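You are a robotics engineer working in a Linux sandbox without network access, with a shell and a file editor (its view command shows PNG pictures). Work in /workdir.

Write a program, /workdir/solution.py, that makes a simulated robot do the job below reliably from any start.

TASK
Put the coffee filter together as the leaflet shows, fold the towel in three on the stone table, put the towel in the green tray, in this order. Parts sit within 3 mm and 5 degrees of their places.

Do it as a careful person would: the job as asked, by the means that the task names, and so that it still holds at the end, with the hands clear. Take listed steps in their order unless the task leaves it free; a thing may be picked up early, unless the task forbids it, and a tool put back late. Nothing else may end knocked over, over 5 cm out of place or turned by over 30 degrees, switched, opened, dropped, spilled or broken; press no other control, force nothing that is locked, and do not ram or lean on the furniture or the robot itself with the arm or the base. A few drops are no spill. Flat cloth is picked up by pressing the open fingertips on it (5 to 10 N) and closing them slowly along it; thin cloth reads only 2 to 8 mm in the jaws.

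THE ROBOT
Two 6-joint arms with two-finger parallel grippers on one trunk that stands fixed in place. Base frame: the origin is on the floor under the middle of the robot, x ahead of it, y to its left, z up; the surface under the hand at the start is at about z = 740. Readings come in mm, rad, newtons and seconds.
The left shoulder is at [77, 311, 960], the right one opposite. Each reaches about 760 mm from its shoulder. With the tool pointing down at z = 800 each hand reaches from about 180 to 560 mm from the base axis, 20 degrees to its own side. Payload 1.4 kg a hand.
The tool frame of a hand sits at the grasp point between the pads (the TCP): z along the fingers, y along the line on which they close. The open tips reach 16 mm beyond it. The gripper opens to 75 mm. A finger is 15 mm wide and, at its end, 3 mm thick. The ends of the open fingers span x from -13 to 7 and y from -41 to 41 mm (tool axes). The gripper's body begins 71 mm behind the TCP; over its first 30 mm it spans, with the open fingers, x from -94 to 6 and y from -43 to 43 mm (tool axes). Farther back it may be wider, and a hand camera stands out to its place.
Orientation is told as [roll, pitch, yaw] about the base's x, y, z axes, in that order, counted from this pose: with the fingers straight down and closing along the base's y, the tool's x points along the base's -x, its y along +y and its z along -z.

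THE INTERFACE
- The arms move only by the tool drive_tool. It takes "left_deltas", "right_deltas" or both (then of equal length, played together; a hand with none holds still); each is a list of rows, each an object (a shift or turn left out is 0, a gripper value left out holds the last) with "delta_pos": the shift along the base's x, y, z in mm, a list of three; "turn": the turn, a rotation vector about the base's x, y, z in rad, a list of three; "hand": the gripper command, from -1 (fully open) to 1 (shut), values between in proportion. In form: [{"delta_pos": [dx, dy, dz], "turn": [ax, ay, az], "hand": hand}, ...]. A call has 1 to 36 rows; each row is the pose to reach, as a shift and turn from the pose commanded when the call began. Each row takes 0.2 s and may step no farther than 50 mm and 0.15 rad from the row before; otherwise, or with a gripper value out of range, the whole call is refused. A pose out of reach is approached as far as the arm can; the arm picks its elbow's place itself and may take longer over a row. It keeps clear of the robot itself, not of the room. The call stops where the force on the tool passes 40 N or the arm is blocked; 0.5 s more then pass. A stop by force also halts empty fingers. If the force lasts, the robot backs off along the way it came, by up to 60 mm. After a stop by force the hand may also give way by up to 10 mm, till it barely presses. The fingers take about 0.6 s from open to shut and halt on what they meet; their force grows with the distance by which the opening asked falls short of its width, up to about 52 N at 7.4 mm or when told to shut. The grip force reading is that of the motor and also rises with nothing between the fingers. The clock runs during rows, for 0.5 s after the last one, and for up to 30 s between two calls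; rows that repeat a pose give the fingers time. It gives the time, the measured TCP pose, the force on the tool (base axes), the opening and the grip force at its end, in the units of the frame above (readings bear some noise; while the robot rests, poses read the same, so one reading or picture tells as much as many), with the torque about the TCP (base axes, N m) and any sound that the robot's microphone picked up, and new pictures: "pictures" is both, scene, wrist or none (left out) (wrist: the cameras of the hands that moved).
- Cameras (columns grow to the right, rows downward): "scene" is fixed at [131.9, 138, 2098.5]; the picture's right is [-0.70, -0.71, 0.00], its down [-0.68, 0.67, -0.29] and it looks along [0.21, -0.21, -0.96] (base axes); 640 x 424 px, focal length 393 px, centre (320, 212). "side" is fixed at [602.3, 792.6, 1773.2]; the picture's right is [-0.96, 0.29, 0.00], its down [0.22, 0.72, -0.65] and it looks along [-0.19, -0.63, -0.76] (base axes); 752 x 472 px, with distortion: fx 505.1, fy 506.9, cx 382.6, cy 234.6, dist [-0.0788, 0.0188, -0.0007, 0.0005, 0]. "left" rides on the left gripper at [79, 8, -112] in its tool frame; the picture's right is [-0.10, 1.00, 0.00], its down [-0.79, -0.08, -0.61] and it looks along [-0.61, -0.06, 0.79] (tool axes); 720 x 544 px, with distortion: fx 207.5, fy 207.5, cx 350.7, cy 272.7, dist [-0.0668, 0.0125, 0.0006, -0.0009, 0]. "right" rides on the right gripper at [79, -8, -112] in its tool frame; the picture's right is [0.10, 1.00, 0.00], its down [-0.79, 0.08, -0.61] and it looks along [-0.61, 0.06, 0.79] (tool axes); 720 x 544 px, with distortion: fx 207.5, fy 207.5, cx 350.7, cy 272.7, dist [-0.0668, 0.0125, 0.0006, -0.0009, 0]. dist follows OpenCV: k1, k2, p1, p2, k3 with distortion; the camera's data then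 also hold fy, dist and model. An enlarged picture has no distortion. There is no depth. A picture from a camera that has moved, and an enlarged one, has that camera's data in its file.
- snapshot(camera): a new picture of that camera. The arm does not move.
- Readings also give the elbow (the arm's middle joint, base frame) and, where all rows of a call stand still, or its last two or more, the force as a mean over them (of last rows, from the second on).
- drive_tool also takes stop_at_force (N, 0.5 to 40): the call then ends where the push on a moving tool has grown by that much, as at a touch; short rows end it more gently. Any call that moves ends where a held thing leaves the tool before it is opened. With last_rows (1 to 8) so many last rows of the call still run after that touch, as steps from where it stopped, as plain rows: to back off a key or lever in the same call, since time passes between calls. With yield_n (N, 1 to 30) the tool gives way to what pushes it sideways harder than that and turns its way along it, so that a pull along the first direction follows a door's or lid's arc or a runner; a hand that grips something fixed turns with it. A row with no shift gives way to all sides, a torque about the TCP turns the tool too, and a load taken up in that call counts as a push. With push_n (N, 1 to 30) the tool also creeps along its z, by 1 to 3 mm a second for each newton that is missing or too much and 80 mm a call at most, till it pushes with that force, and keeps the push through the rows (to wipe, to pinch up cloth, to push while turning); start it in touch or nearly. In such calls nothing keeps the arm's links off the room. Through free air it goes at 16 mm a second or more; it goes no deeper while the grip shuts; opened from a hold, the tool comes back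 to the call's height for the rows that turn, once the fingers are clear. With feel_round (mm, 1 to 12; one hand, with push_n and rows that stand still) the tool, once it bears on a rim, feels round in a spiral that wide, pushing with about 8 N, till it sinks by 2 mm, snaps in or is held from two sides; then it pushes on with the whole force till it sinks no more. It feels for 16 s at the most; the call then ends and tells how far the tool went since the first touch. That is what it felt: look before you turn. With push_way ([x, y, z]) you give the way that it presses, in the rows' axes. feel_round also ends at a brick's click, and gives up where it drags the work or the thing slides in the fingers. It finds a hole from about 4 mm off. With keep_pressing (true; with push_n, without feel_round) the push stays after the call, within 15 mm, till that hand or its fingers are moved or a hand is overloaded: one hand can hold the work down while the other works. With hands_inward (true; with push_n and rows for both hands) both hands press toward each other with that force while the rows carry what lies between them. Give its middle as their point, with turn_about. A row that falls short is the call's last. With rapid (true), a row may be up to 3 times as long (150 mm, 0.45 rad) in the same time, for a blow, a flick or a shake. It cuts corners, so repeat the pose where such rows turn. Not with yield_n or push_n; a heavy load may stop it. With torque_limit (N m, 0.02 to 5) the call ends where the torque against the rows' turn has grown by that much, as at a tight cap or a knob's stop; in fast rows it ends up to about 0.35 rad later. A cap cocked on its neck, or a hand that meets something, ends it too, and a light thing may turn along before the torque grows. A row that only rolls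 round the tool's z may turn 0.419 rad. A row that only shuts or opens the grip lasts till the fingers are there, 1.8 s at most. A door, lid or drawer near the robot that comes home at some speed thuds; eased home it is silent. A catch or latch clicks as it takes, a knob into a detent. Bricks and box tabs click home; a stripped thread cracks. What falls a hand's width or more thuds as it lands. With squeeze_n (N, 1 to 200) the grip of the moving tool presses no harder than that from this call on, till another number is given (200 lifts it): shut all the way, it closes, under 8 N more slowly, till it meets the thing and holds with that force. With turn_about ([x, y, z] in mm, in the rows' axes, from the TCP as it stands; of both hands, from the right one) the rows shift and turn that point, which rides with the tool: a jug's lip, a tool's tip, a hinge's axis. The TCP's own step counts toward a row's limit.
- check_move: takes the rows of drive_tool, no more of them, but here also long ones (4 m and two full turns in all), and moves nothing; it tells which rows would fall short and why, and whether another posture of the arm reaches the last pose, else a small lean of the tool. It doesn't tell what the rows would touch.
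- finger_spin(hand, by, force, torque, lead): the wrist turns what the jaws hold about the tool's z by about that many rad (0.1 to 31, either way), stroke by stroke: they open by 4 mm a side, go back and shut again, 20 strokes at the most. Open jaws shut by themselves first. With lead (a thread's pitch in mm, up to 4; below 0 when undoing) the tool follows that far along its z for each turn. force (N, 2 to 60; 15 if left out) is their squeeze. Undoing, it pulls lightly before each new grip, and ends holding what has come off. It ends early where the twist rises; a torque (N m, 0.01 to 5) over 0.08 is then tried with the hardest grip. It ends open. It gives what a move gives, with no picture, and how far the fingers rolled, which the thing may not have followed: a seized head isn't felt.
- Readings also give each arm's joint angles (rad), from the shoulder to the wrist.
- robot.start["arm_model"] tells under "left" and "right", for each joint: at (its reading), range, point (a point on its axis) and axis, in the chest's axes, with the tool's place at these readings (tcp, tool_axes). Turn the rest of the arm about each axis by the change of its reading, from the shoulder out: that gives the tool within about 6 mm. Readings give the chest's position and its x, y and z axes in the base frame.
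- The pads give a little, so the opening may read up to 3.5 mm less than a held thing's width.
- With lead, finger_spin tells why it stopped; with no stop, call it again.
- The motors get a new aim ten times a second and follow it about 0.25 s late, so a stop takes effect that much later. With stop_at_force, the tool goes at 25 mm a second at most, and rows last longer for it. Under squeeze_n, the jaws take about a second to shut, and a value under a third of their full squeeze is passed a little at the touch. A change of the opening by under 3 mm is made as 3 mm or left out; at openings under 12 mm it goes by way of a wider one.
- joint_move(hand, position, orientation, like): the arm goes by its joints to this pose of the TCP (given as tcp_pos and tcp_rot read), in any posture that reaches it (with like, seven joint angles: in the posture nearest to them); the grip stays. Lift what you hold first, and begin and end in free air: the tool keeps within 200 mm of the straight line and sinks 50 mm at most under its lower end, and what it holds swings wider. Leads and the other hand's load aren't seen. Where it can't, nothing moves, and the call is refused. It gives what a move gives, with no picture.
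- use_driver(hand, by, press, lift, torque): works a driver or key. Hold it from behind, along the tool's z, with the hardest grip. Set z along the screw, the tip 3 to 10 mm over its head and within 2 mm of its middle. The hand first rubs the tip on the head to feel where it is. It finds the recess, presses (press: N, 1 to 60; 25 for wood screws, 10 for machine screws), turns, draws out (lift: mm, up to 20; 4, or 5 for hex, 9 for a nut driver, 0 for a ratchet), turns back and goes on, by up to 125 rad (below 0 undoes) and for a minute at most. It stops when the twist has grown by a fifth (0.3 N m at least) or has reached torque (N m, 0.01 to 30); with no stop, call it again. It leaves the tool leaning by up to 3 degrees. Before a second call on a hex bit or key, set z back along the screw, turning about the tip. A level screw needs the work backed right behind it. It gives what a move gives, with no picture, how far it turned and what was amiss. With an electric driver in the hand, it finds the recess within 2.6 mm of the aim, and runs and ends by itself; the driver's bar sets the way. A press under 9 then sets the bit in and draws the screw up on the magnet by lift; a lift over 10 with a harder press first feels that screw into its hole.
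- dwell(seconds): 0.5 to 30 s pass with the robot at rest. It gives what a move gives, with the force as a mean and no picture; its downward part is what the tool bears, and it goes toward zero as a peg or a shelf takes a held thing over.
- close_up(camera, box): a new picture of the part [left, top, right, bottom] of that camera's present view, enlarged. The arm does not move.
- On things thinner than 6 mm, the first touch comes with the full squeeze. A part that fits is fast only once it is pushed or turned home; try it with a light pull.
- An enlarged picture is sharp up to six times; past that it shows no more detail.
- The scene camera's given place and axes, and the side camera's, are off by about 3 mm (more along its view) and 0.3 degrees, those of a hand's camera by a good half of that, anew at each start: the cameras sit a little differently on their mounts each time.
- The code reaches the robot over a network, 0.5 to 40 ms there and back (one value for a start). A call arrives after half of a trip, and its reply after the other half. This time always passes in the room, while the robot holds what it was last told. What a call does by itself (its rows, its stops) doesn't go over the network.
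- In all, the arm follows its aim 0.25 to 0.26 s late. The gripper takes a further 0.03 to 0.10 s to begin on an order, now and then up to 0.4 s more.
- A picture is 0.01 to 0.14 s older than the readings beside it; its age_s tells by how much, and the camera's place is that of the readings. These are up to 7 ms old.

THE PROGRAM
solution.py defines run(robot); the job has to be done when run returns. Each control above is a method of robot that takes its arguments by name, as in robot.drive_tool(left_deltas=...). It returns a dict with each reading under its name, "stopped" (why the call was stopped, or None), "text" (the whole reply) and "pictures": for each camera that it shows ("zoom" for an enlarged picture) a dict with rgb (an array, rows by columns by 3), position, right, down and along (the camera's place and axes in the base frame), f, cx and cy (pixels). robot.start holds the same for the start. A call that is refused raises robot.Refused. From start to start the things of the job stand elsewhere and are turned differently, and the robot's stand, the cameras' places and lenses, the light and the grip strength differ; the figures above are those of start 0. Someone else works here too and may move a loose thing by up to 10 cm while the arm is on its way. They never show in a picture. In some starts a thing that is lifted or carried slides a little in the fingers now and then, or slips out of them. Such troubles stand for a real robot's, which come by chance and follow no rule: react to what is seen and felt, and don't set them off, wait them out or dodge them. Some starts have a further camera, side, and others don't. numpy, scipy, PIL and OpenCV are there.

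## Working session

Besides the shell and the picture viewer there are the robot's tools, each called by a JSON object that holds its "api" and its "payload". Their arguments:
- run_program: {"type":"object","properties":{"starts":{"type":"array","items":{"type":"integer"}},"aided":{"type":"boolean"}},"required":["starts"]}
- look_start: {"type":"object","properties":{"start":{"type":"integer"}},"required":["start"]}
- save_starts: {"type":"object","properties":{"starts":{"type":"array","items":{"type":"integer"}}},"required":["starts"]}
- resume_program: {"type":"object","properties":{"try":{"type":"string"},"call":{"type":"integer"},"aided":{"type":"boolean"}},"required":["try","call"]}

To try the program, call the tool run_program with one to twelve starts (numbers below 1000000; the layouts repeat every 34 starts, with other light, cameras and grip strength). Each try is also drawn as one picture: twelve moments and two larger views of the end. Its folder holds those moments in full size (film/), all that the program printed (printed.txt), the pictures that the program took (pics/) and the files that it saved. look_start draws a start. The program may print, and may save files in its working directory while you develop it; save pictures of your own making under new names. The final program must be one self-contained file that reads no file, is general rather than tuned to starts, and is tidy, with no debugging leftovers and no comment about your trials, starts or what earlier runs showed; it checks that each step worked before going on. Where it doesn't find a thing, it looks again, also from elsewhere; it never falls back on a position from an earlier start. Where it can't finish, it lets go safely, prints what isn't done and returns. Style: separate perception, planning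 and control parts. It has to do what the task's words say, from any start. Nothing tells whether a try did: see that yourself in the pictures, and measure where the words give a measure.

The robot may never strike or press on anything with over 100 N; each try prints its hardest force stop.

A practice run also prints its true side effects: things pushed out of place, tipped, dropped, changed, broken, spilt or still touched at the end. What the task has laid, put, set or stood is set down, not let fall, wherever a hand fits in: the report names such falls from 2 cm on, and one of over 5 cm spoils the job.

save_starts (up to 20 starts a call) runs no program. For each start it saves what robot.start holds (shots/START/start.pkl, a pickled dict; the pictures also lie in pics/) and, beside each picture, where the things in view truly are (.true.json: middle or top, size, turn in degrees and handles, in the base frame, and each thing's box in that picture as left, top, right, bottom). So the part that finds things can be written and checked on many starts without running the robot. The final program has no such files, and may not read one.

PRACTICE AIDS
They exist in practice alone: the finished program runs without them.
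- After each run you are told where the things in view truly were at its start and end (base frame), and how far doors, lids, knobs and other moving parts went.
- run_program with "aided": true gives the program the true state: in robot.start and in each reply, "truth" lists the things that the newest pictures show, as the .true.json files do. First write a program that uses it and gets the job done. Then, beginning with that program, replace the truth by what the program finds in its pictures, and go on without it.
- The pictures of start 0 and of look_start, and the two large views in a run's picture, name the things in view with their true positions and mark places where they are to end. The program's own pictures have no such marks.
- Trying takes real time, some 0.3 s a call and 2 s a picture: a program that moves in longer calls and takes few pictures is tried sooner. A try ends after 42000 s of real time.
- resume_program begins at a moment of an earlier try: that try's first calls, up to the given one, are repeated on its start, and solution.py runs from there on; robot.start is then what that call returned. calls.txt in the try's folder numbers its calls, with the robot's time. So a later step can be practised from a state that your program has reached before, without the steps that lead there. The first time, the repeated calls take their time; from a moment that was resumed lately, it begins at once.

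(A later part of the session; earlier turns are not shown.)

View /workdir/dev/m.png

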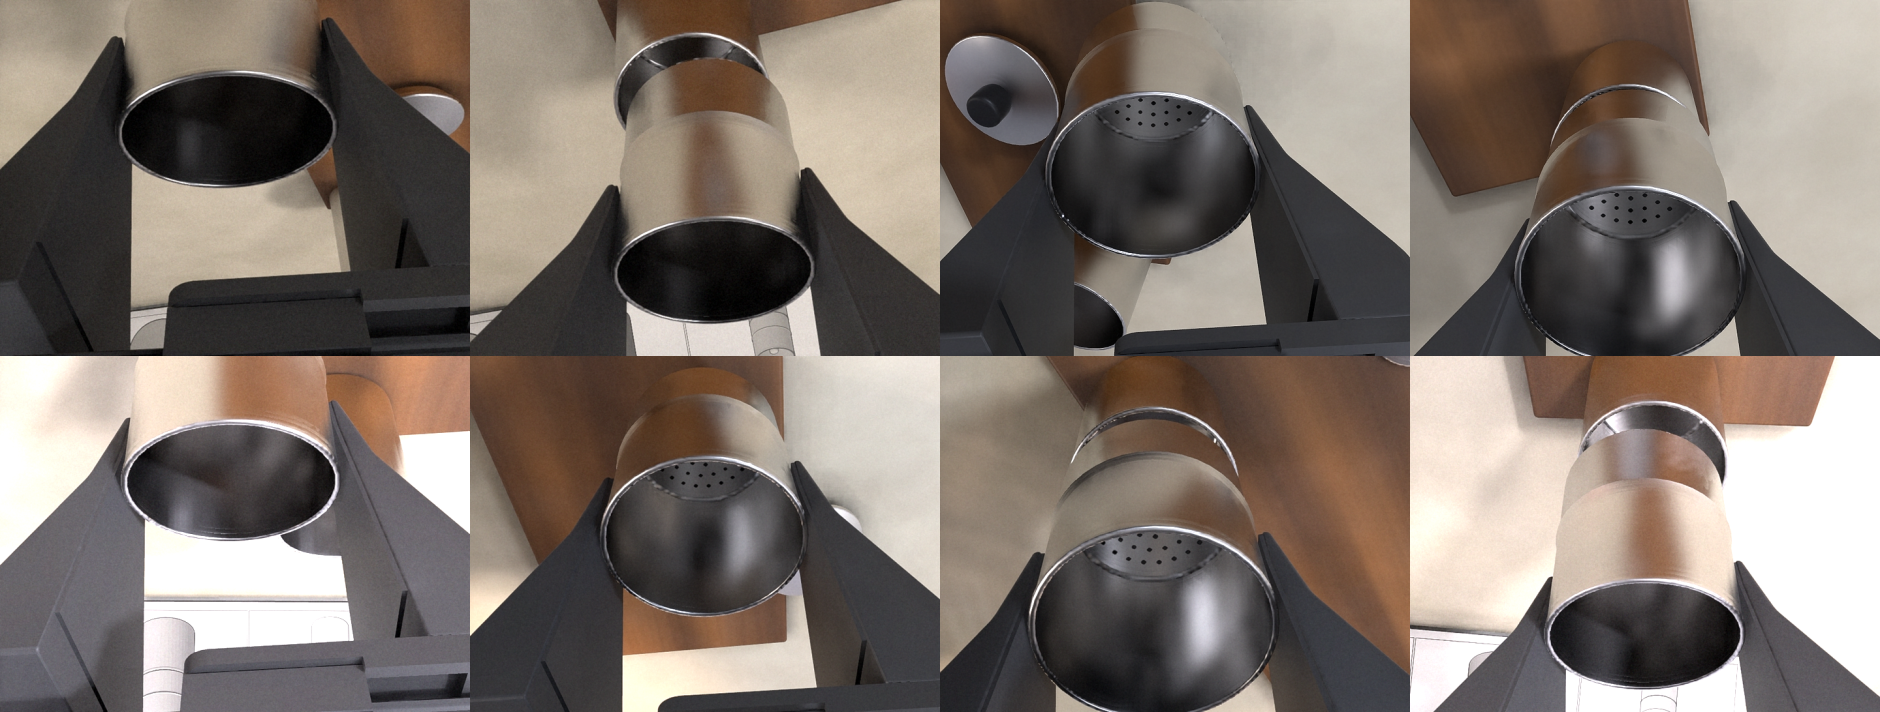

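```bash
cd /workdir; wc -l src/*.py dev/*.py | tail -50
```

```text
    80 src/h_job.py
    61 src/k_cloth.py
   216 src/l_filter_job.py
   143 src/m_towel_job.py
    21 dev/S.py
    62 dev/cal0.py
    30 dev/cal1.py
    16 dev/cal2.py
    37 dev/cal3.py
    20 dev/calv.py
    14 dev/calw.py
    16 dev/calx.py
    15 dev/cl0.py
    13 dev/cl1.py
    23 dev/common.py
    20 dev/e1.py
    20 dev/e10.py
    16 dev/e11.py
    22 dev/e12.py
     8 dev/e13.py
    21 dev/e2.py
    29 dev/e3.py
    18 dev/e4.py
    14 dev/e5.py
    25 dev/e6.py
    43 dev/e7.py
    16 dev/e8.py
    17 dev/e9.py
    20 dev/fl.py
    37 dev/harness.py
    52 dev/lib0.py
   118 dev/lib1.py
    40 dev/lib1b.py
    18 dev/mont.py
    14 dev/off.py
     9 dev/t1.py
    27 dev/t2.py
    10 dev/t3.py
     9 dev/t4.py
     7 dev/t5.py
     9 dev/t6.py
    13 dev/t7.py
    11 dev/t8.py
    20 dev/t9.py
    40 dev/tw.py
    10 dev/v1.py
    11 dev/v2.py
    10 dev/vis.py
     6 dev/z_wrap.py
  2863 total
```

```bash
cd /workdir; cat src/a_head.py src/b_geometry.py src/d_room.py
```

```text
"""Assemble the coffee filter, fold the towel in three and lay it in the green tray.

Lengths are in mm, angles in rad, and places in the robot's base frame.
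"""
import copy
import itertools

import cv2
import numpy as np
from scipy import ndimage
from scipy.spatial.transform import Rotation

TABLE_Z = 740.0
BOARD_SIZE, BOARD_Z = (300.0, 130.0), TABLE_Z + 8
TRAY_SIZE, TRAY_RIM_Z, TRAY_FLOOR_Z = (340.0, 180.0), TABLE_Z + 22, TABLE_Z + 4
TOWEL_LENGTH, TOWEL_WIDTH = 420.0, 280.0
FULL_OPENING, FINGERTIP = 75.0, np.array([-3.0, 0.0, 16.0])
SIDES = ("left", "right")
UP = np.array([0.0, 0.0, 1.0])


class Failure(Exception):
    """A step could not be done."""


# ======================================================================== geometry

def unit(v):
    v = np.asarray(v, float)
    return v / max(np.linalg.norm(v), 1e-12)


def norm(v):
    return float(np.linalg.norm(v))


def rotation(vector):
    return cv2.Rodrigues(np.asarray(vector, float))[0]


def rotvec(matrix):
    return Rotation.from_matrix(matrix).as_rotvec()


def turn_onto(a, b):
    """The least rotation that takes the direction a to the direction b."""
    return rotation(unit(np.cross(a, b)) * np.arctan2(norm(np.cross(a, b)), a @ b))


def attitude(roll=0.0, pitch=0.0, yaw=0.0):
    """Tool axes (columns) for angles counted from the fingers-down pose."""
    angles = np.stack(np.broadcast_arrays(roll, pitch, yaw), -1).astype(float)
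    turns = Rotation.from_euler("xyz", angles.reshape(-1, 3)).as_matrix()
    return turns.reshape(angles.shape[:-1] + (3, 3)) * [-1.0, 1.0, -1.0]


def yaw_of(axes):
    return angle_of(axes[:2, 1]) - np.pi / 2


def heading(angle):
    return np.stack([np.cos(angle), np.sin(angle)], -1)


def angle_of(v):
    return np.arctan2(np.asarray(v)[..., 1], np.asarray(v)[..., 0])


def wrap(angle, period=2 * np.pi):
    return (angle + period / 2) % period - period / 2


def left_of(v):
    return np.asarray(v)[..., 1::-1] * [-1, 1]


def at(xy, z):
    xy = np.asarray(xy, float)
    return np.stack(np.broadcast_arrays(xy[..., 0], xy[..., 1], z), -1)


def fit(errors, x, mean, spread, scale, rounds=5):
    """Robust least squares: errors far beyond scale count little; x keeps near mean within spread."""
    x, spread = np.array(x, float), np.asarray(spread, float)
    for _ in range(rounds):
        e = errors(x)
        jacobian = np.array([(errors(x + step) - e) / 1e-4 for step in 1e-4 * np.diag(spread)])
        weighted = jacobian / (scale ** 2 + e * e)
        x -= spread * np.linalg.solve(weighted @ jacobian.T + np.eye(len(x)), weighted @ e + (x - mean) / spread)
    return x


class Rect:
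    """A rectangle on the table: middle, direction of the long side, length and width."""

    def __init__(self, middle, angle, length, width):
        self.middle, self.angle = np.array(middle, float), float(angle)
        self.length, self.width = float(length), float(width)
        self.along, self.across = heading(angle), left_of(heading(angle))

    def point(self, along, across):
        return self.middle + np.multiply.outer(along, self.along) + np.multiply.outer(across, self.across)

    def local(self, xy):
        return (np.asarray(xy)[..., :2] - self.middle) @ np.c_[self.along, self.across]

    def distance(self, xy):
        """Signed distance from the outline, negative inside."""
        d = np.abs(self.local(xy)) - [self.length / 2, self.width / 2]
        return np.linalg.norm(np.maximum(d, 0), axis=-1) + np.minimum(d.max(axis=-1), 0)

    def corners(self):
        return np.array([self.point(a * self.length / 2, b * self.width / 2)
                         for a, b in ((-1, -1), (1, -1), (1, 1), (-1, 1))])


class View:
    """A picture with its camera. Pixel (0, 0) is the middle of the first pixel."""

    def __init__(self, picture):
        self.rgb = np.asarray(picture["rgb"])
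        self.position = np.array(picture["position"], float)
        self.axes = Rotation.from_matrix(
            np.array([picture["right"], picture["down"], picture["along"]], float)).as_matrix()
        self.focal = np.array([picture["f"], picture.get("fy", picture["f"])], float)
        self.centre = np.array([picture["cx"], picture["cy"]], float) - 0.5
        self.dist = None if picture.get("dist") is None else np.array(picture["dist"], float)
        self.size = np.array(self.rgb.shape[1::-1])

    def moved(self, turn, shift):
        """The same picture with the camera carried along by x -> turn x + shift."""
        other = copy.copy(self)
        other.position, other.axes = turn @ self.position + shift, self.axes @ turn.T
        return other

    def project(self, points):
        q = (np.asarray(points, float) - self.position) @ self.axes.T
        xy = q[..., :2] / np.maximum(q[..., 2:], 1e-3)
        if self.dist is not None:
            k1, k2, p1, p2, k3 = self.dist
            x, y = xy[..., 0], xy[..., 1]
            r2 = np.minimum(x * x + y * y, 9.0)
            k = 1 + r2 * (k1 + r2 * (k2 + r2 * k3))
            xy = np.stack([x * k + 2 * p1 * x * y + p2 * (r2 + 2 * x * x),
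                           y * k + p1 * (r2 + 2 * y * y) + 2 * p2 * x * y], -1)
        return xy * self.focal + self.centre

    def sees(self, points, margin=0):
        u = self.project(points)
        ahead = (np.asarray(points, float) - self.position) @ self.axes[2] > 1
        return ahead & np.all((u >= margin) & (u <= self.size - 1 - margin), axis=-1)

    def rays(self, pixels):
        xy = (np.asarray(pixels, float) - self.centre) / self.focal
        if self.dist is not None:
            xy = cv2.undistortPointsIter(xy.reshape(-1, 1, 2), np.eye(3), self.dist, None, None,
                                         (cv2.TERM_CRITERIA_COUNT, 20, 0)).reshape(xy.shape)
        d = np.concatenate([xy, np.ones_like(xy[..., :1])], -1) @ self.axes
        return d / np.linalg.norm(d, axis=-1, keepdims=True)

    def on_level(self, pixels, z):
        d = self.rays(pixels)
        return self.position + d * ((z - self.position[2]) / d[..., 2:])


def sample(image, pixels):
    """Bilinear values of an image at pixel positions given as an array of rows by columns by 2."""
    u = np.asarray(pixels, np.float32)
    return cv2.remap(image, u[..., 0], u[..., 1], cv2.INTER_LINEAR)


class Grid:
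    """A map of a level patch of the room: rows run along x, columns along y."""

    def __init__(self, middle, half, step):
        self.step, self.count = step, int(2 * half / step) + 1
        self.origin = np.asarray(middle[:2], float) - half

    def world(self, cells):
        return self.origin + np.asarray(cells, float)[..., ::-1] * self.step

    def cells(self, xy):
        return ((np.asarray(xy, float)[..., :2] - self.origin) / self.step)[..., ::-1]

    def points(self):
        return self.world(np.stack(np.meshgrid(*[np.arange(self.count)] * 2), -1))

    def pixels(self, view, z):
        points = at(self.points(), z)
        return np.where(view.sees(points)[..., None], view.project(points), -9)


class Kinematics:
    """One arm's six working joints (swing, three hinges, wrist yaw, roll), from the robot's model."""

    JOINTS = [0, 1, 3, 4, 5, 6]

    def __init__(self, model, chest_position, chest_axes):
        origin, axes = np.array(chest_position, float), np.array(chest_axes, float)
        self.zero = np.array(model["at"], float)[self.JOINTS]
        self.limits = np.array(model["range"], float)[self.JOINTS]
        self.points = np.array(model["point"], float)[self.JOINTS] @ axes + origin
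        self.axes = np.array([unit(a) for a in np.array(model["axis"], float)[self.JOINTS] @ axes])
        self.tcp = np.array(model["tcp"], float) @ axes + origin
        self.tool = Rotation.from_matrix((np.array(model["tool_axes"], float) @ axes).T).as_matrix()
        self.base = self.points[0, :2]
        wrist = self.points[5] + self.axes[5] * ((self.points[4] - self.points[5]) @ self.axes[5])
        self.wrist = (wrist - self.tcp) @ self.tool
        self.shoulder = np.array([norm(self.points[1, :2] - self.base), self.points[1, 2]])
        self.links = np.linalg.norm(np.diff(np.r_[self.points[1:4], [wrist]], axis=0), axis=1)
        self.shape_zero = self.shape(self.tcp, self.tool)
        self.straight_elbow = self.zero[2] - self.shape_zero[2]
        self.signs = np.sign([wrap(self.shape(*self.forward(self.zero + step)) - self.shape_zero)[i]
                              for i, step in enumerate(0.05 * np.eye(6))])

    def chain(self, q):
        """Tool position and axes, and a point on and the direction of each joint's axis."""
        turn, shift, points, axes = np.eye(3), np.zeros(3), [], []
        for point, axis, angle in zip(self.points, self.axes, q - self.zero):
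            points.append(turn @ point + shift)
            axes.append(turn @ axis)
            step = rotation(axis * angle)
            shift, turn = turn @ (point - step @ point) + shift, turn @ step
        return turn @ self.tcp + shift, turn @ self.tool, np.array(points), np.array(axes)

    def forward(self, q):
        return self.chain(q)[:2]

    def bearing(self, xy):
        return angle_of(np.asarray(xy)[..., :2] - self.base)

    def shape(self, position, axes):
        """The angles from link to link for tool poses, elbow up; not a number out of reach."""
        wrist = position + axes @ self.wrist
        swing = self.bearing(wrist)
        outward, fingers = at(heading(swing), 0), axes[..., 2]
        sideways = np.cross(UP, outward)
        hand = np.arctan2(np.sum(fingers * outward, -1), fingers[..., 2])
        upper, fore, last = self.links
        out = np.linalg.norm(wrist[..., :2] - self.base, axis=-1) - last * np.sin(hand) - self.shoulder[0]
        up = wrist[..., 2] - last * np.cos(hand) - self.shoulder[1]
        cosine = (out ** 2 + up ** 2 - upper ** 2 - fore ** 2) / (2 * upper * fore)
        elbow = np.arccos(np.where(abs(cosine) < 1, cosine, np.nan))
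        shoulder = np.arctan2(out, up) - np.arctan2(fore * np.sin(elbow), upper + fore * np.cos(elbow))
        pivot = np.cross(sideways, fingers)
        return np.stack([swing, shoulder, elbow, hand - shoulder - elbow,
                         np.arcsin(np.clip(np.sum(fingers * sideways, -1), -1, 1)),
                         np.arctan2(np.sum(axes[..., 1] * pivot, -1), np.sum(axes[..., 0] * pivot, -1))], -1)

    def forearm(self, position, axes):
        """Points along the forearm for tool poses."""
        swing, shoulder, elbow = np.moveaxis(self.shape(position, axes)[..., :3, None], -2, 0)
        along = self.links[1] * np.array([0.0, 0.25, 0.5, 0.75])
        out = self.shoulder[0] + self.links[0] * np.sin(shoulder) + along * np.sin(shoulder + elbow)
        up = self.shoulder[1] + self.links[0] * np.cos(shoulder) + along * np.cos(shoulder + elbow)
        return at(self.base + out[..., None] * heading(swing), up)

    def inverse(self, position, axes):
        """Joint angles for tool poses, within the joints' ranges or not."""
        middle = self.limits.mean(axis=1)
        return middle + wrap(self.zero + self.signs * (self.shape(position, axes) - self.shape_zero) - middle)


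class ArmErrors:
    """How an arm's true joint angles differ from those read: offsets, play and sag."""

    PLAY = np.radians([0.1, 0.1, 0.05, 0.12, 0.22, 0.2])
    COMPLIANCE = np.radians([0.0, 0.1, 0.05, 0.6, 0.6, 0.0]) / 100
    MEAN = np.r_[np.zeros(6), 1.0, 1.0]
    SPREAD = np.r_[np.radians([1.2, 1.2, 1.2, 3.5, 2.5, 4.0]), 0.7, 1.0]

    def __init__(self, kinematics, values=MEAN):
        self.kinematics, self.values = kinematics, np.array(values)

    def shift(self, q, lean):
        """True minus read angles; lean is the way (-1 to 1) that each motor last pulled."""
        position, axes, points, joint_axes = self.kinematics.chain(q)
        arms = position + axes @ [-35, 0, -95] - points
        moment = arms[:, 0] * joint_axes[:, 1] - arms[:, 1] * joint_axes[:, 0] - [0, 350, 220, 0, 0, 0]
        return self.values[:6] - self.values[6] * self.PLAY * lean + self.values[7] * self.COMPLIANCE * moment

    def correct(self, view, q, lean):
        """A hand camera's view, moved from where it was read to where it truly is."""
        p0, r0 = self.kinematics.forward(q)
        p1, r1 = self.kinematics.forward(q + self.shift(q, lean))
        return view.moved(r1 @ r0.T, p1 - r1 @ r0.T @ p0)


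def correct_scene(view, error):
    """The scene camera's view, shifted by error[:3] and turned by error[3:]."""
    turn = rotation(error[3:])
    return view.moved(turn, view.position + error[:3] - turn @ view.position)


# ======================================================================== perception: the room

def soft(x):
    """0 below -0.5, 1 above 0.5 and a ramp between."""
    return np.clip(x + 0.5, 0, 1)


def disc(radius):
    return cv2.getStructuringElement(cv2.MORPH_ELLIPSE, (2 * int(radius) + 1,) * 2)


def blobs(mask):
    """The connected parts of a mask, the largest first."""
    count, labels, stats, _ = cv2.connectedComponentsWithStats(mask.astype(np.uint8))
    return [labels == i for i in sorted(range(1, count), key=lambda i: -stats[i, cv2.CC_STAT_AREA])[:12]]


def table_colour(view):
    """The colour of the bare table in a picture: that of the brighter half of the work area."""
    grid = Grid((430, -100), 260, 12)
    pixels = grid.pixels(view, TABLE_Z)
    colours = sample(cv2.GaussianBlur(view.rgb, (0, 0), 1.5), pixels)[pixels[..., 0] >= 0].astype(float) + 1
    if len(colours) < 20:
        colours = view.rgb[::8, ::8].reshape(-1, 3).astype(float) + 1
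    return np.median(colours[colours[:, 1] >= np.median(colours[:, 1])], axis=0)


class Colours:
    """What each pixel looks like, judged against the table's colour."""

    def __init__(self, view, table=None, blur=0.8):
        table = table_colour(view) if table is None else table
        self.relative = cv2.GaussianBlur(view.rgb.astype(np.float32), (0, 0), blur) / table.astype(np.float32)
        log = np.log(self.relative + 0.03)
        self.red, self.blue, self.light = log[..., 0] - log[..., 1], log[..., 2] - log[..., 1], log[..., 1]
        self.table = (soft((0.10 - abs(self.red)) / 0.08) * soft((0.13 - abs(self.blue)) / 0.08)
                      * soft((self.light + 0.8) / 0.3))
        self.tray = soft((-self.red - 0.25) / 0.4)
        self.board = soft((self.red - 0.12) / 0.16) * soft((-self.light - 0.15) / 0.3)


SLABS = {"tray": (TRAY_SIZE, TRAY_RIM_Z, 25.0), "board": (BOARD_SIZE, BOARD_Z, 8.0)}


def slab_outline(name, place, eye):
    """Points on the straight edges that bound the tray or the board as seen from eye.

    Gives them in the slab's own frame, with the edges' outward normals.
    """
    (length, width), top, corner = SLABS[name]
    eye = Rect(place[:2], place[2], length, width).local(eye)
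    points, normals = [], []
    for normal, reach, span in (((1, 0), length, width), ((-1, 0), length, width),
                                ((0, 1), width, length), ((0, -1), width, length)):
        normal = np.array(normal, float)
        z = TABLE_Z + 0.5 if eye @ normal > reach / 2 else top - 0.5
        for s in np.arange(corner - span / 2, span / 2 - corner, 8.0):
            points.append(at(normal * reach / 2 + left_of(normal) * s, z))
            normals.append(at(normal, 0))
    return np.array(points), np.array(normals)


def placed(points, place):
    return points @ rotation([0, 0, place[2]]).T + at(place, 0)


def match_outline(view, colours, name, place, search):
    """Where a slab's edges show near their expected places: own points, pixels, pixel normals."""
    own, normals = slab_outline(name, place, view.position)
    points = placed(own, place)
    seen = view.sees(points, 6) & (abs(np.linalg.norm(view.project(points) - view.centre, axis=1))
                                   < 1.7 * view.focal[0])
    own, normals, points = own[seen], normals[seen], points[seen]
    if not len(own):
        return own, np.zeros((0, 2)), np.zeros((0, 2))
    pixels = view.project(points)
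    along = view.project(placed(own + np.cross(UP, normals), place)) - pixels
    across = np.c_[-along[:, 1], along[:, 0]] / np.linalg.norm(along, axis=1, keepdims=True)
    across *= np.sign(np.sum((view.project(placed(own + normals, place)) - pixels) * across, 1))[:, None]
    span, offsets = 10, np.arange(-search - 5, search + 5.1, 0.5)
    lines = pixels[:, None] + across[:, None] * offsets[None, :, None]
    slab = np.cumsum(sample(getattr(colours, name), lines), 1) / span
    table = np.cumsum(sample(colours.table, lines), 1) / span
    score = ((2 * slab[:, span:-span] - slab[:, :-2 * span] - slab[:, 2 * span:])
             * (table[:, 2 * span:] - table[:, span:-span] > 0.25))
    good, best = score.max(1) > 0.4, score.argmax(1) + span
    tint = sample(colours.relative[..., 0] - colours.relative[..., 1], lines) * (1 if name == "board" else -1)
    near = best[:, None] + np.arange(-5, 6)
    drop = np.maximum(-np.take_along_axis(np.diff(tint, axis=1), near, 1), 0) ** 2 + 1e-9
    shift = np.sum(drop * (offsets[near] + 0.25), 1) / drop.sum(1)
    return own[good], (pixels + across * shift[:, None])[good], across[good]


def outline_error(view, place, match):
    own, pixels, across = match
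    return np.sum((view.project(placed(own, place)) - pixels) * across, 1)


def find_slab(view, name):
    """The place (x, y, direction) of the tray or the board in a picture from above, or None."""
    (length, width), top, _ = SLABS[name]
    colours, grid = Colours(view), Grid((430, -100), 560, 5)
    pixels = grid.pixels(view, top)
    slab, table = sample(getattr(colours, name), pixels), sample(colours.table, pixels)
    reach = int(length / 2 + 50) // grid.step
    local = np.stack(np.meshgrid(*[np.arange(-reach, reach + 1)] * 2), -1)[..., ::-1] * grid.step
    best, place = 0.0, None
    for angle in np.radians(np.arange(-90, 90, 4)):
        distance = Rect((0, 0), angle, length, width).distance(local)
        inside, around = (distance < 0).astype(np.float32), ((distance > 4) & (distance < 30)).astype(np.float32)
        score = (cv2.filter2D(slab - 0.5 * table, -1, inside / inside.sum(), borderType=cv2.BORDER_CONSTANT)
                 + cv2.filter2D(0.5 * table - slab, -1, around / around.sum(), borderType=cv2.BORDER_CONSTANT))
        _, value, _, cell = cv2.minMaxLoc(score)
        if value > best:
            best, place = value, np.r_[grid.world(cell), angle]
    if best < 0.45:
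        return None
    for search in (8, 4, 3):
        match = match_outline(view, colours, name, place, search)
        if len(match[0]) < 20:
            return None
        place = fit(lambda x: outline_error(view, x, match), place, place, [10, 10, 0.1], 1.0)
    return place


def calibrate(kinematics, scene_views, hand_shots, places):
    """Both arms' errors and the scene camera's error, from views of the tray and the board.

    hand_shots are (view, side, joint readings, lean); places are the slabs' rough places.
    Also gives the slabs' places and the misfit of each camera's edge points.
    """
    names = list(places)
    cameras = ["scene"] * len(scene_views) + [side for _, side, _, _ in hand_shots]
    colours = [Colours(view) for view in scene_views + [shot[0] for shot in hand_shots]]
    mean = np.r_[ArmErrors.MEAN, ArmErrors.MEAN, np.zeros(9), np.concatenate([places[name] for name in names])]
    spread = np.r_[ArmErrors.SPREAD, ArmErrors.SPREAD, 3, 3, 5, [0.005] * 3, [0.5] * 3, [30, 30, 0.1] * len(names)]

    def unpack(x):
        arms = {side: ArmErrors(kinematics[side], x[8 * i:8 * i + 8]) for i, side in enumerate(SIDES)}
        views = ([correct_scene(view, x[16:22]) for view in scene_views]
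                 + [arms[side].correct(view, q, lean) for view, side, q, lean in hand_shots])
        return arms, views, dict(zip(names, x[25:].reshape(-1, 3)))

    def errors(x):
        _, views, slabs = unpack(x)
        edge_bias = dict(zip(SIDES + ("scene",), x[22:25]))
        return [np.concatenate([outline_error(view, slabs[name], match[name]) for name in names]) - edge_bias[camera]
                for view, match, camera in zip(views, matches, cameras)]

    x = mean
    for search, scale in ((40, 16.0), (25, 8.0), (12, 4.0), (6, 2.5), (4, 2.0)):
        _, views, slabs = unpack(x)
        matches = [{name: match_outline(view, tint, name, slabs[name], 5 if camera == "scene" else search)
                    for name in names} for view, tint, camera in zip(views, colours, cameras)]
        weights = [3.0 if camera == "scene" else 1.0 for camera in cameras]
        x = fit(lambda x: np.concatenate([w * e for w, e in zip(weights, errors(x))]), x, mean, spread / 2, scale, 3)
    misfit = {camera: np.abs(np.concatenate([e for e, c in zip(errors(x), cameras) if c == camera]))
              for camera in set(cameras)}
    arms, _, slabs = unpack(x)
    return arms, x[16:22], slabs, misfit
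```

```bash
cd /workdir; cat src/dd_parts.py src/f_plan.py src/fa_plan_filter.py
```

```text
# ======================================================================== perception: the filter's parts

class Kind:
    """A part's measures, from its foot: its round top face, its grip and its seat above the cup's foot."""

    def __init__(self, name, radius, level, height, grip_width, grip_level, seat):
        self.name, self.radius, self.level, self.height = name, radius, level, height
        self.grip_width, self.grip_level, self.seat = grip_width, grip_level, seat


CUP = Kind("cup", 27.8, 58.0, 58.0, 56.0, 38.0, 0.0)
CHAMBER = Kind("chamber", 27.8, 68.0, 68.0, 56.0, 48.0, 46.0)
PLUNGER = Kind("plunger", 22.8, 2.0, 50.0, 13.0, 44.0, 48.0)
LID = Kind("lid", 27.8, 7.0, 26.0, 16.0, 21.0, 109.0)


class Part:
    """A part in its place: the middle of its round top face, and its axis."""

    def __init__(self, kind, centre, axis=UP, seen=0.0):
        self.kind, self.centre, self.axis, self.seen = kind, np.array(centre, float), unit(axis), seen

    @property
    def tilt(self):
        return float(np.arccos(np.clip(self.axis[2], -1, 1)))

    @property
    def lowest(self):
        return self.point(0)[2] - 24 * np.sin(self.tilt)

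    def point(self, level):
        return self.centre + (level - self.kind.level) * self.axis

    def moved(self, turn, shift):
        return Part(self.kind, turn @ self.centre + shift, turn @ self.axis, self.seen)

    def post(self):
        """An upright cylinder round the part: x, y, radius and top."""
        slant = np.sin(self.tilt)
        return (*self.point(self.kind.height / 2)[:2], self.kind.radius + slant * self.kind.height / 2,
                self.point(self.kind.height)[2] + slant * self.kind.radius)


def steel(view, table):
    """How much each pixel looks like the top of a steel part, which mirrors the bluish ceiling."""
    colours = Colours(view, table, 1.0)
    return np.clip((colours.blue - colours.red) / 0.15, -0.3, 1.5) * (1 - colours.tray)


def steel_discs(view, table, middle):
    """The rays from a camera to the round steel faces that it sees near a place, the clearest first."""
    grid = Grid(middle, 280, 2.0)
    shine = np.clip(1.5 * sample(steel(view, table), grid.pixels(view, BOARD_Z + 35)), 0, 1)
    radii = np.hypot(*np.mgrid[-19:20, -19:20]) * grid.step
    inside, ring = (cv2.filter2D(shine, -1, (mask / mask.sum()).astype(np.float32))
                    for mask in (radii < 23, (radii > 31) & (radii < 38)))
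    score, rays = cv2.GaussianBlur(inside - 1.2 * ring, (0, 0), 2), []
    while score.max() > 0.2 and len(rays) < 7:
        cell = cv2.minMaxLoc(score)[3]
        rays.append(unit(at(grid.world(cell), BOARD_Z + 35) - view.position))
        cv2.circle(score, cell, 19, 0, -1)
    return rays


def track(view, shine, guess, reach, depth, slant, arc=np.pi):
    """A part fitted to the edge of its top face, on the arc that faces the camera.

    The guess may be off by reach sideways, depth along its axis and slant in tilt.
    """
    first = np.r_[guess.centre, guess.axis[:2] / guess.axis[2]]
    x, radius = first, guess.kind.radius
    angles = np.linspace(-arc, arc, 90, endpoint=False)[:, None]

    def misfit(x):
        axis = unit([x[3], x[4], 1])
        hits = view.position + rays * ((x[:3] - view.position) @ axis / (rays @ axis))[:, None]
        return np.linalg.norm(hits - x[:3], axis=1) - radius

    for search in np.geomspace(reach, 1.2, 4):
        axis = unit([x[3], x[4], 1])
        aside = unit(np.cross(axis, view.position - x[:3]))
        spokes = np.cos(angles) * np.cross(aside, axis) + np.sin(angles) * aside
        radii = radius + np.arange(-search - 1, search + 1, 0.1)
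        pixels = view.project(x[:3] + spokes[:, None] * radii[:, None])
        sums = np.cumsum(sample(shine, pixels), axis=1) / 10
        inner, outer = sums[:, 10:-10] - sums[:, :-20], sums[:, 20:] - sums[:, 10:-10]
        drop = (inner - outer) * soft((inner - 0.25) / 0.3)
        good = (drop.max(axis=1) > 0.22) & view.sees(x[:3] + radius * spokes, 8)
        if good.sum() < 12:
            return Part(guess.kind, guess.centre, guess.axis)
        rays = view.rays(pixels[good, drop.argmax(axis=1)[good] + 10])
        x = fit(misfit, x, first, [reach, reach, depth, slant, slant], search / 5, 4)
    return Part(guess.kind, x[:3], [x[3], x[4], 1], float(np.sum(abs(misfit(x)) < 0.35)) / len(angles))


# ======================================================================== planning: ways for the hands

HAND_BALLS = np.array([(-3, 0, 5), (-25, 0, -30), (-42, 0, -114), (79, 0, -112), (-44, 0, -150), (-44, 0, -200),
                       (-44, 0, -240)], float)
BALL_RADII = np.array([30, 35, 65, 28, 42, 45, 45, 40, 40, 40, 40], float)
TRAVEL_Z = 935.0


def arm_balls(arm, position, axes):
    """The middles of the balls that cover the hand, its camera and the forearm."""
    hand = position[..., None, :] + np.swapaxes(axes @ HAND_BALLS.T, -1, -2)
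    return np.concatenate([hand, arm.kinematics.forearm(position, axes)], axis=-2)


def outside(*excesses):
    """The distance from a box, given by how far a point lies beyond each of its faces."""
    excess = np.array(np.broadcast_arrays(*excesses))
    return np.linalg.norm(np.maximum(excess, 0), axis=0) + np.minimum(excess.max(axis=0), 0)


class Room:
    """The space on and over the table. The tray and the board stand side by side along its front edge."""

    def __init__(self, tray, board, posts=()):
        self.tray, self.board, self.posts = tray, board, list(posts)
        frame = Rect((tray.middle + board.middle) / 2, angle_of(board.middle - tray.middle) - np.pi / 2, 0, 0)
        self.table = Rect(frame.point(65, 0), frame.angle, 500, norm(board.middle - tray.middle) + 500)

    def floor_space(self, xy):
        """How far points on the table are from its bounds and from all that stands on it."""
        return np.min([-self.table.distance(xy), self.tray.distance(xy), self.board.distance(xy),
                       self.post_space(xy)], axis=0)

    def post_space(self, xy):
        return np.min([np.linalg.norm(xy[..., :2] - post[:2], axis=-1) - post[2] for post in self.posts], axis=0)

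    def ball_space(self, arm, balls):
        """The least gap between an arm's balls and the table, leaflet, walls, own stand and posts."""
        x, y, z = np.moveaxis(balls, -1, 0)
        along, across = np.moveaxis(self.table.local(balls), -1, 0)
        gaps = [z - TABLE_Z + 1000 * (np.arange(len(BALL_RADII)) < 2), 470 - along, outside(265 - along, z - 1020),
                across + self.table.width / 2 + 15, outside(x - 150, abs(y) - 420, z - 850)]
        for px, py, radius, top in self.posts + [(*arm.kinematics.base, 40.0, 1000.0)]:
            gaps.append(outside(np.hypot(x - px, y - py) - radius, z - top))
        return np.min(np.min(gaps, axis=0) - BALL_RADII, axis=-1)


def stance(xy, z, yaw, roll=0.0):
    """Where the fingertips are, and how the hand is turned and rolled; its tilt is left to the planner."""
    return np.array([xy[0], xy[1], z, yaw, roll], float)


class Route:
    """Tool poses that take the fingertips of one or both hands, in step, through their stances.

    lack is the most by which a pose falls short of room or reach. With an endless step only the
    stances themselves are judged.
    """

    TILTS = np.arange(-0.5, 1.31, 0.05)
    MARGIN = 14.0

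    def __init__(self, room, arms, ways, step=45.0, best_tilt=0.1):
        self.room, self.arms, self.best_tilt = room, arms, best_tilt
        rows, first_tilts = {}, {}
        for side in ways:
            position, axes = arms[side].aim
            roll, pitch, yaw = Rotation.from_matrix(axes * [-1, 1, -1]).as_euler("xyz")
            rows[side], first_tilts[side] = [np.r_[position + axes @ FINGERTIP, yaw, roll]], -pitch
        for goals, size in zip(zip(*ways.values()), np.broadcast_to(step, len(next(iter(ways.values()))))):
            moves = [goal - rows[side][-1] for side, goal in zip(ways, goals)]
            count = int(np.ceil(max(max(norm(move[:3]) / size, 375 * norm(move[3:]) / size, 0.5) for move in moves)))
            for side, move in zip(ways, moves):
                rows[side] += [rows[side][-1] + move * (i + 1) / count for i in range(count)]
        self.poses, self.tilts, self.lack = {}, {}, 0.0
        for side in ways:
            self.choose_tilts(side, np.array(rows[side][1:]), first_tilts[side], 1000 / np.max(step))
        left, right = (arm_balls(arms[side], *self.poses.get(side, arms[side].aim)) for side in SIDES)
        gaps = np.linalg.norm(left[..., None, :] - right[..., None, :, :], axis=-1) - BALL_RADII - BALL_RADII[:, None]
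        self.arm_gap = np.nanmin(gaps)
        self.lack = max(self.lack, self.MARGIN + 3 - self.arm_gap)

    def choose_tilts(self, side, stances, first, stiffness):
        """The smoothest outward tilts near the best one with which the arm reaches the stances and keeps clear."""
        arm = self.arms[side]
        axes = attitude(stances[:, 4:], -self.TILTS, stances[:, 3:4])
        positions = stances[:, None, :3] - axes @ FINGERTIP
        lack = np.nan_to_num(np.maximum(self.MARGIN - self.room.ball_space(arm, arm_balls(arm, positions, axes)), 0))
        lack += 3.0 * ~arm.reaches(positions, axes) + 100.0 * ~arm.reaches(positions, axes, 0.0)
        change = stiffness * (self.TILTS[:, None] - self.TILTS) ** 2
        total, links = stiffness * (self.TILTS - first) ** 2, []
        for cost in 10 * lack + abs(self.TILTS - self.best_tilt):
            links.append(np.argmin(total + change, axis=1))
            total = np.min(total + change, axis=1) + cost
        chosen = [int(total.argmin())]
        for link in links[:0:-1]:
            chosen.insert(0, link[chosen[0]])
        index = np.arange(len(stances)), np.array(chosen)
        self.poses[side], self.tilts[side] = (positions[index], axes[index]), self.TILTS[chosen]
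        self.lack = max(self.lack, float(lack[index].max()))

    def paths(self, openings=None):
        return {side: [(p, r, openings and openings[side]) for p, r in zip(*poses)]
                for side, poses in self.poses.items()}


# ======================================================================== planning: the filter

PAD = np.array([-2.0, 0.0, 9.0])
CLEARANCE = 35.0


def jaw_width(kind):
    return min(kind.grip_width + 22, FULL_OPENING)


def hand_gap(position, axes, opening, posts):
    """The least gap between the posts and a hand with its jaws at this opening."""
    half = opening / 2
    balls = np.array([(-3, half + 1, 9, 8), (-5, half + 2, -10, 11), (-10, half + 2, -38, 17), (-20, 25, -88, 24),
                      (-72, 25, -88, 24), (-42, 0, -125, 62), (79, 0, -112, 28)])
    balls = np.r_[balls, balls * [1, -1, 1, 1]]
    x, y, z = np.moveaxis(position[..., None] + axes @ balls[:, :3].T, -2, 0)
    gaps = [outside(np.hypot(x - px, y - py) - radius, z - top) - balls[:, 3] for px, py, radius, top in posts]
    return np.min(gaps + [np.full(x.shape, 99.0)], axis=(0, -1))


class FilterPlanner:
    """Chooses the cup's site, and how the hand is turned to take and to set each part."""

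    TILTS = np.arange(0.0, 1.11, 0.1)[:, None]
    TURNS = np.linspace(-1.8, 1.8, 19)

    def __init__(self, arms, tray, board):
        self.arms, self.board, self.room = arms, board, Room(tray, board)
        self.arm = min(arms.values(), key=lambda arm: norm(arm.kinematics.base - board.middle))

    def holds(self, part, others, lift):
        """Hand attitudes on a part, by tilt and turn, and the worth of each from its seat up to lift."""
        yaws = self.arm.kinematics.bearing(part.centre) + self.TURNS
        axes = turn_onto(UP, part.axis) @ attitude(0.0, -self.TILTS, yaws)
        worth = []
        for level in (0.0, lift):
            position = part.point(part.kind.grip_level + level) - axes @ PAD
            gap = hand_gap(position, axes, jaw_width(part.kind), [other.post() for other in others])
            space = np.nan_to_num(self.room.ball_space(self.arm, arm_balls(self.arm, position, axes)))
            room = np.minimum(gap, space - 3)
            worth.append(np.where(self.arm.reaches(position, axes) & (room > 0), np.minimum(room, 14), -np.inf))
        return axes, np.min(worth, axis=0) - 10 * self.TILTS - 2 * abs(self.TURNS)

    def grasp(self, part, goal, others):
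        """The attitudes in which the hand takes a part and sets it in its goal, or None."""
        take, take_worth = self.holds(part, others, CLEARANCE)
        entry = max([other.point(other.kind.height)[2] - goal.point(0)[2] for other in others
                     if norm((other.centre - goal.centre)[:2]) < 20] + [0.0])
        give, give_worth = self.holds(goal, [other for other in others if norm((other.centre - goal.centre)[:2]) >= 20],
                                      entry + CLEARANCE)
        worth = take_worth.max(axis=1) + give_worth.max(axis=1)
        tilt = worth.argmax()
        if np.isfinite(worth[tilt]):
            return take[tilt, take_worth[tilt].argmax()], give[tilt, give_worth[tilt].argmax()]
        return None

    def site(self, cup, others):
        """The nearest place where the cup stands level and firm, and where the hand can build on it."""
        def standing(xy):
            foot = BOARD_Z if self.board.distance(xy) < 0 else TABLE_Z
            return Part(CUP, at(xy, foot + CUP.level))

        def can_build(xy):
            stages = [seated(kind, standing(xy)) for kind in (CHAMBER, LID)]
            return all(np.isfinite(self.holds(stage, others, CLEARANCE + 25)[1][:6]).any() for stage in stages)

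        here = cup.point(0)[:2]
        edge = self.board.distance(here)
        if cup.tilt < 0.05 and (edge < -15 or edge > 30) and can_build(here):
            return None
        spots = self.board.point(*np.mgrid[-130:131:5, -45:46:5].reshape(2, -1))
        for xy in sorted(spots, key=lambda xy: norm(xy - here)):
            free = all(norm(xy - other.post()[:2]) > other.post()[2] + CUP.radius + 14 for other in others)
            if free and can_build(xy) and self.grasp(cup, standing(xy), others):
                return standing(xy)
        raise Failure("there is no place to build the filter")

    def look_route(self, xy, z):
        """The route to a pose from which the hand's camera looks down on a place at a slant, or None."""
        bearing = self.arm.kinematics.bearing(xy)
        for back, turn in itertools.product((10, 60, 110, -40), (0, 0.7, -0.7, 1.3, -1.3)):
            way = {self.arm.side: [stance(xy[:2] - back * heading(bearing + turn), z, bearing + turn)]}
            route = Route(self.room, self.arms, way, 45.0, 0.25)
            if route.lack <= 0:
                return route
        return None


def seated(kind, cup):
    """A part of this kind in its place on the cup."""
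    return Part(kind, cup.point(kind.seat + kind.level), cup.axis)
```

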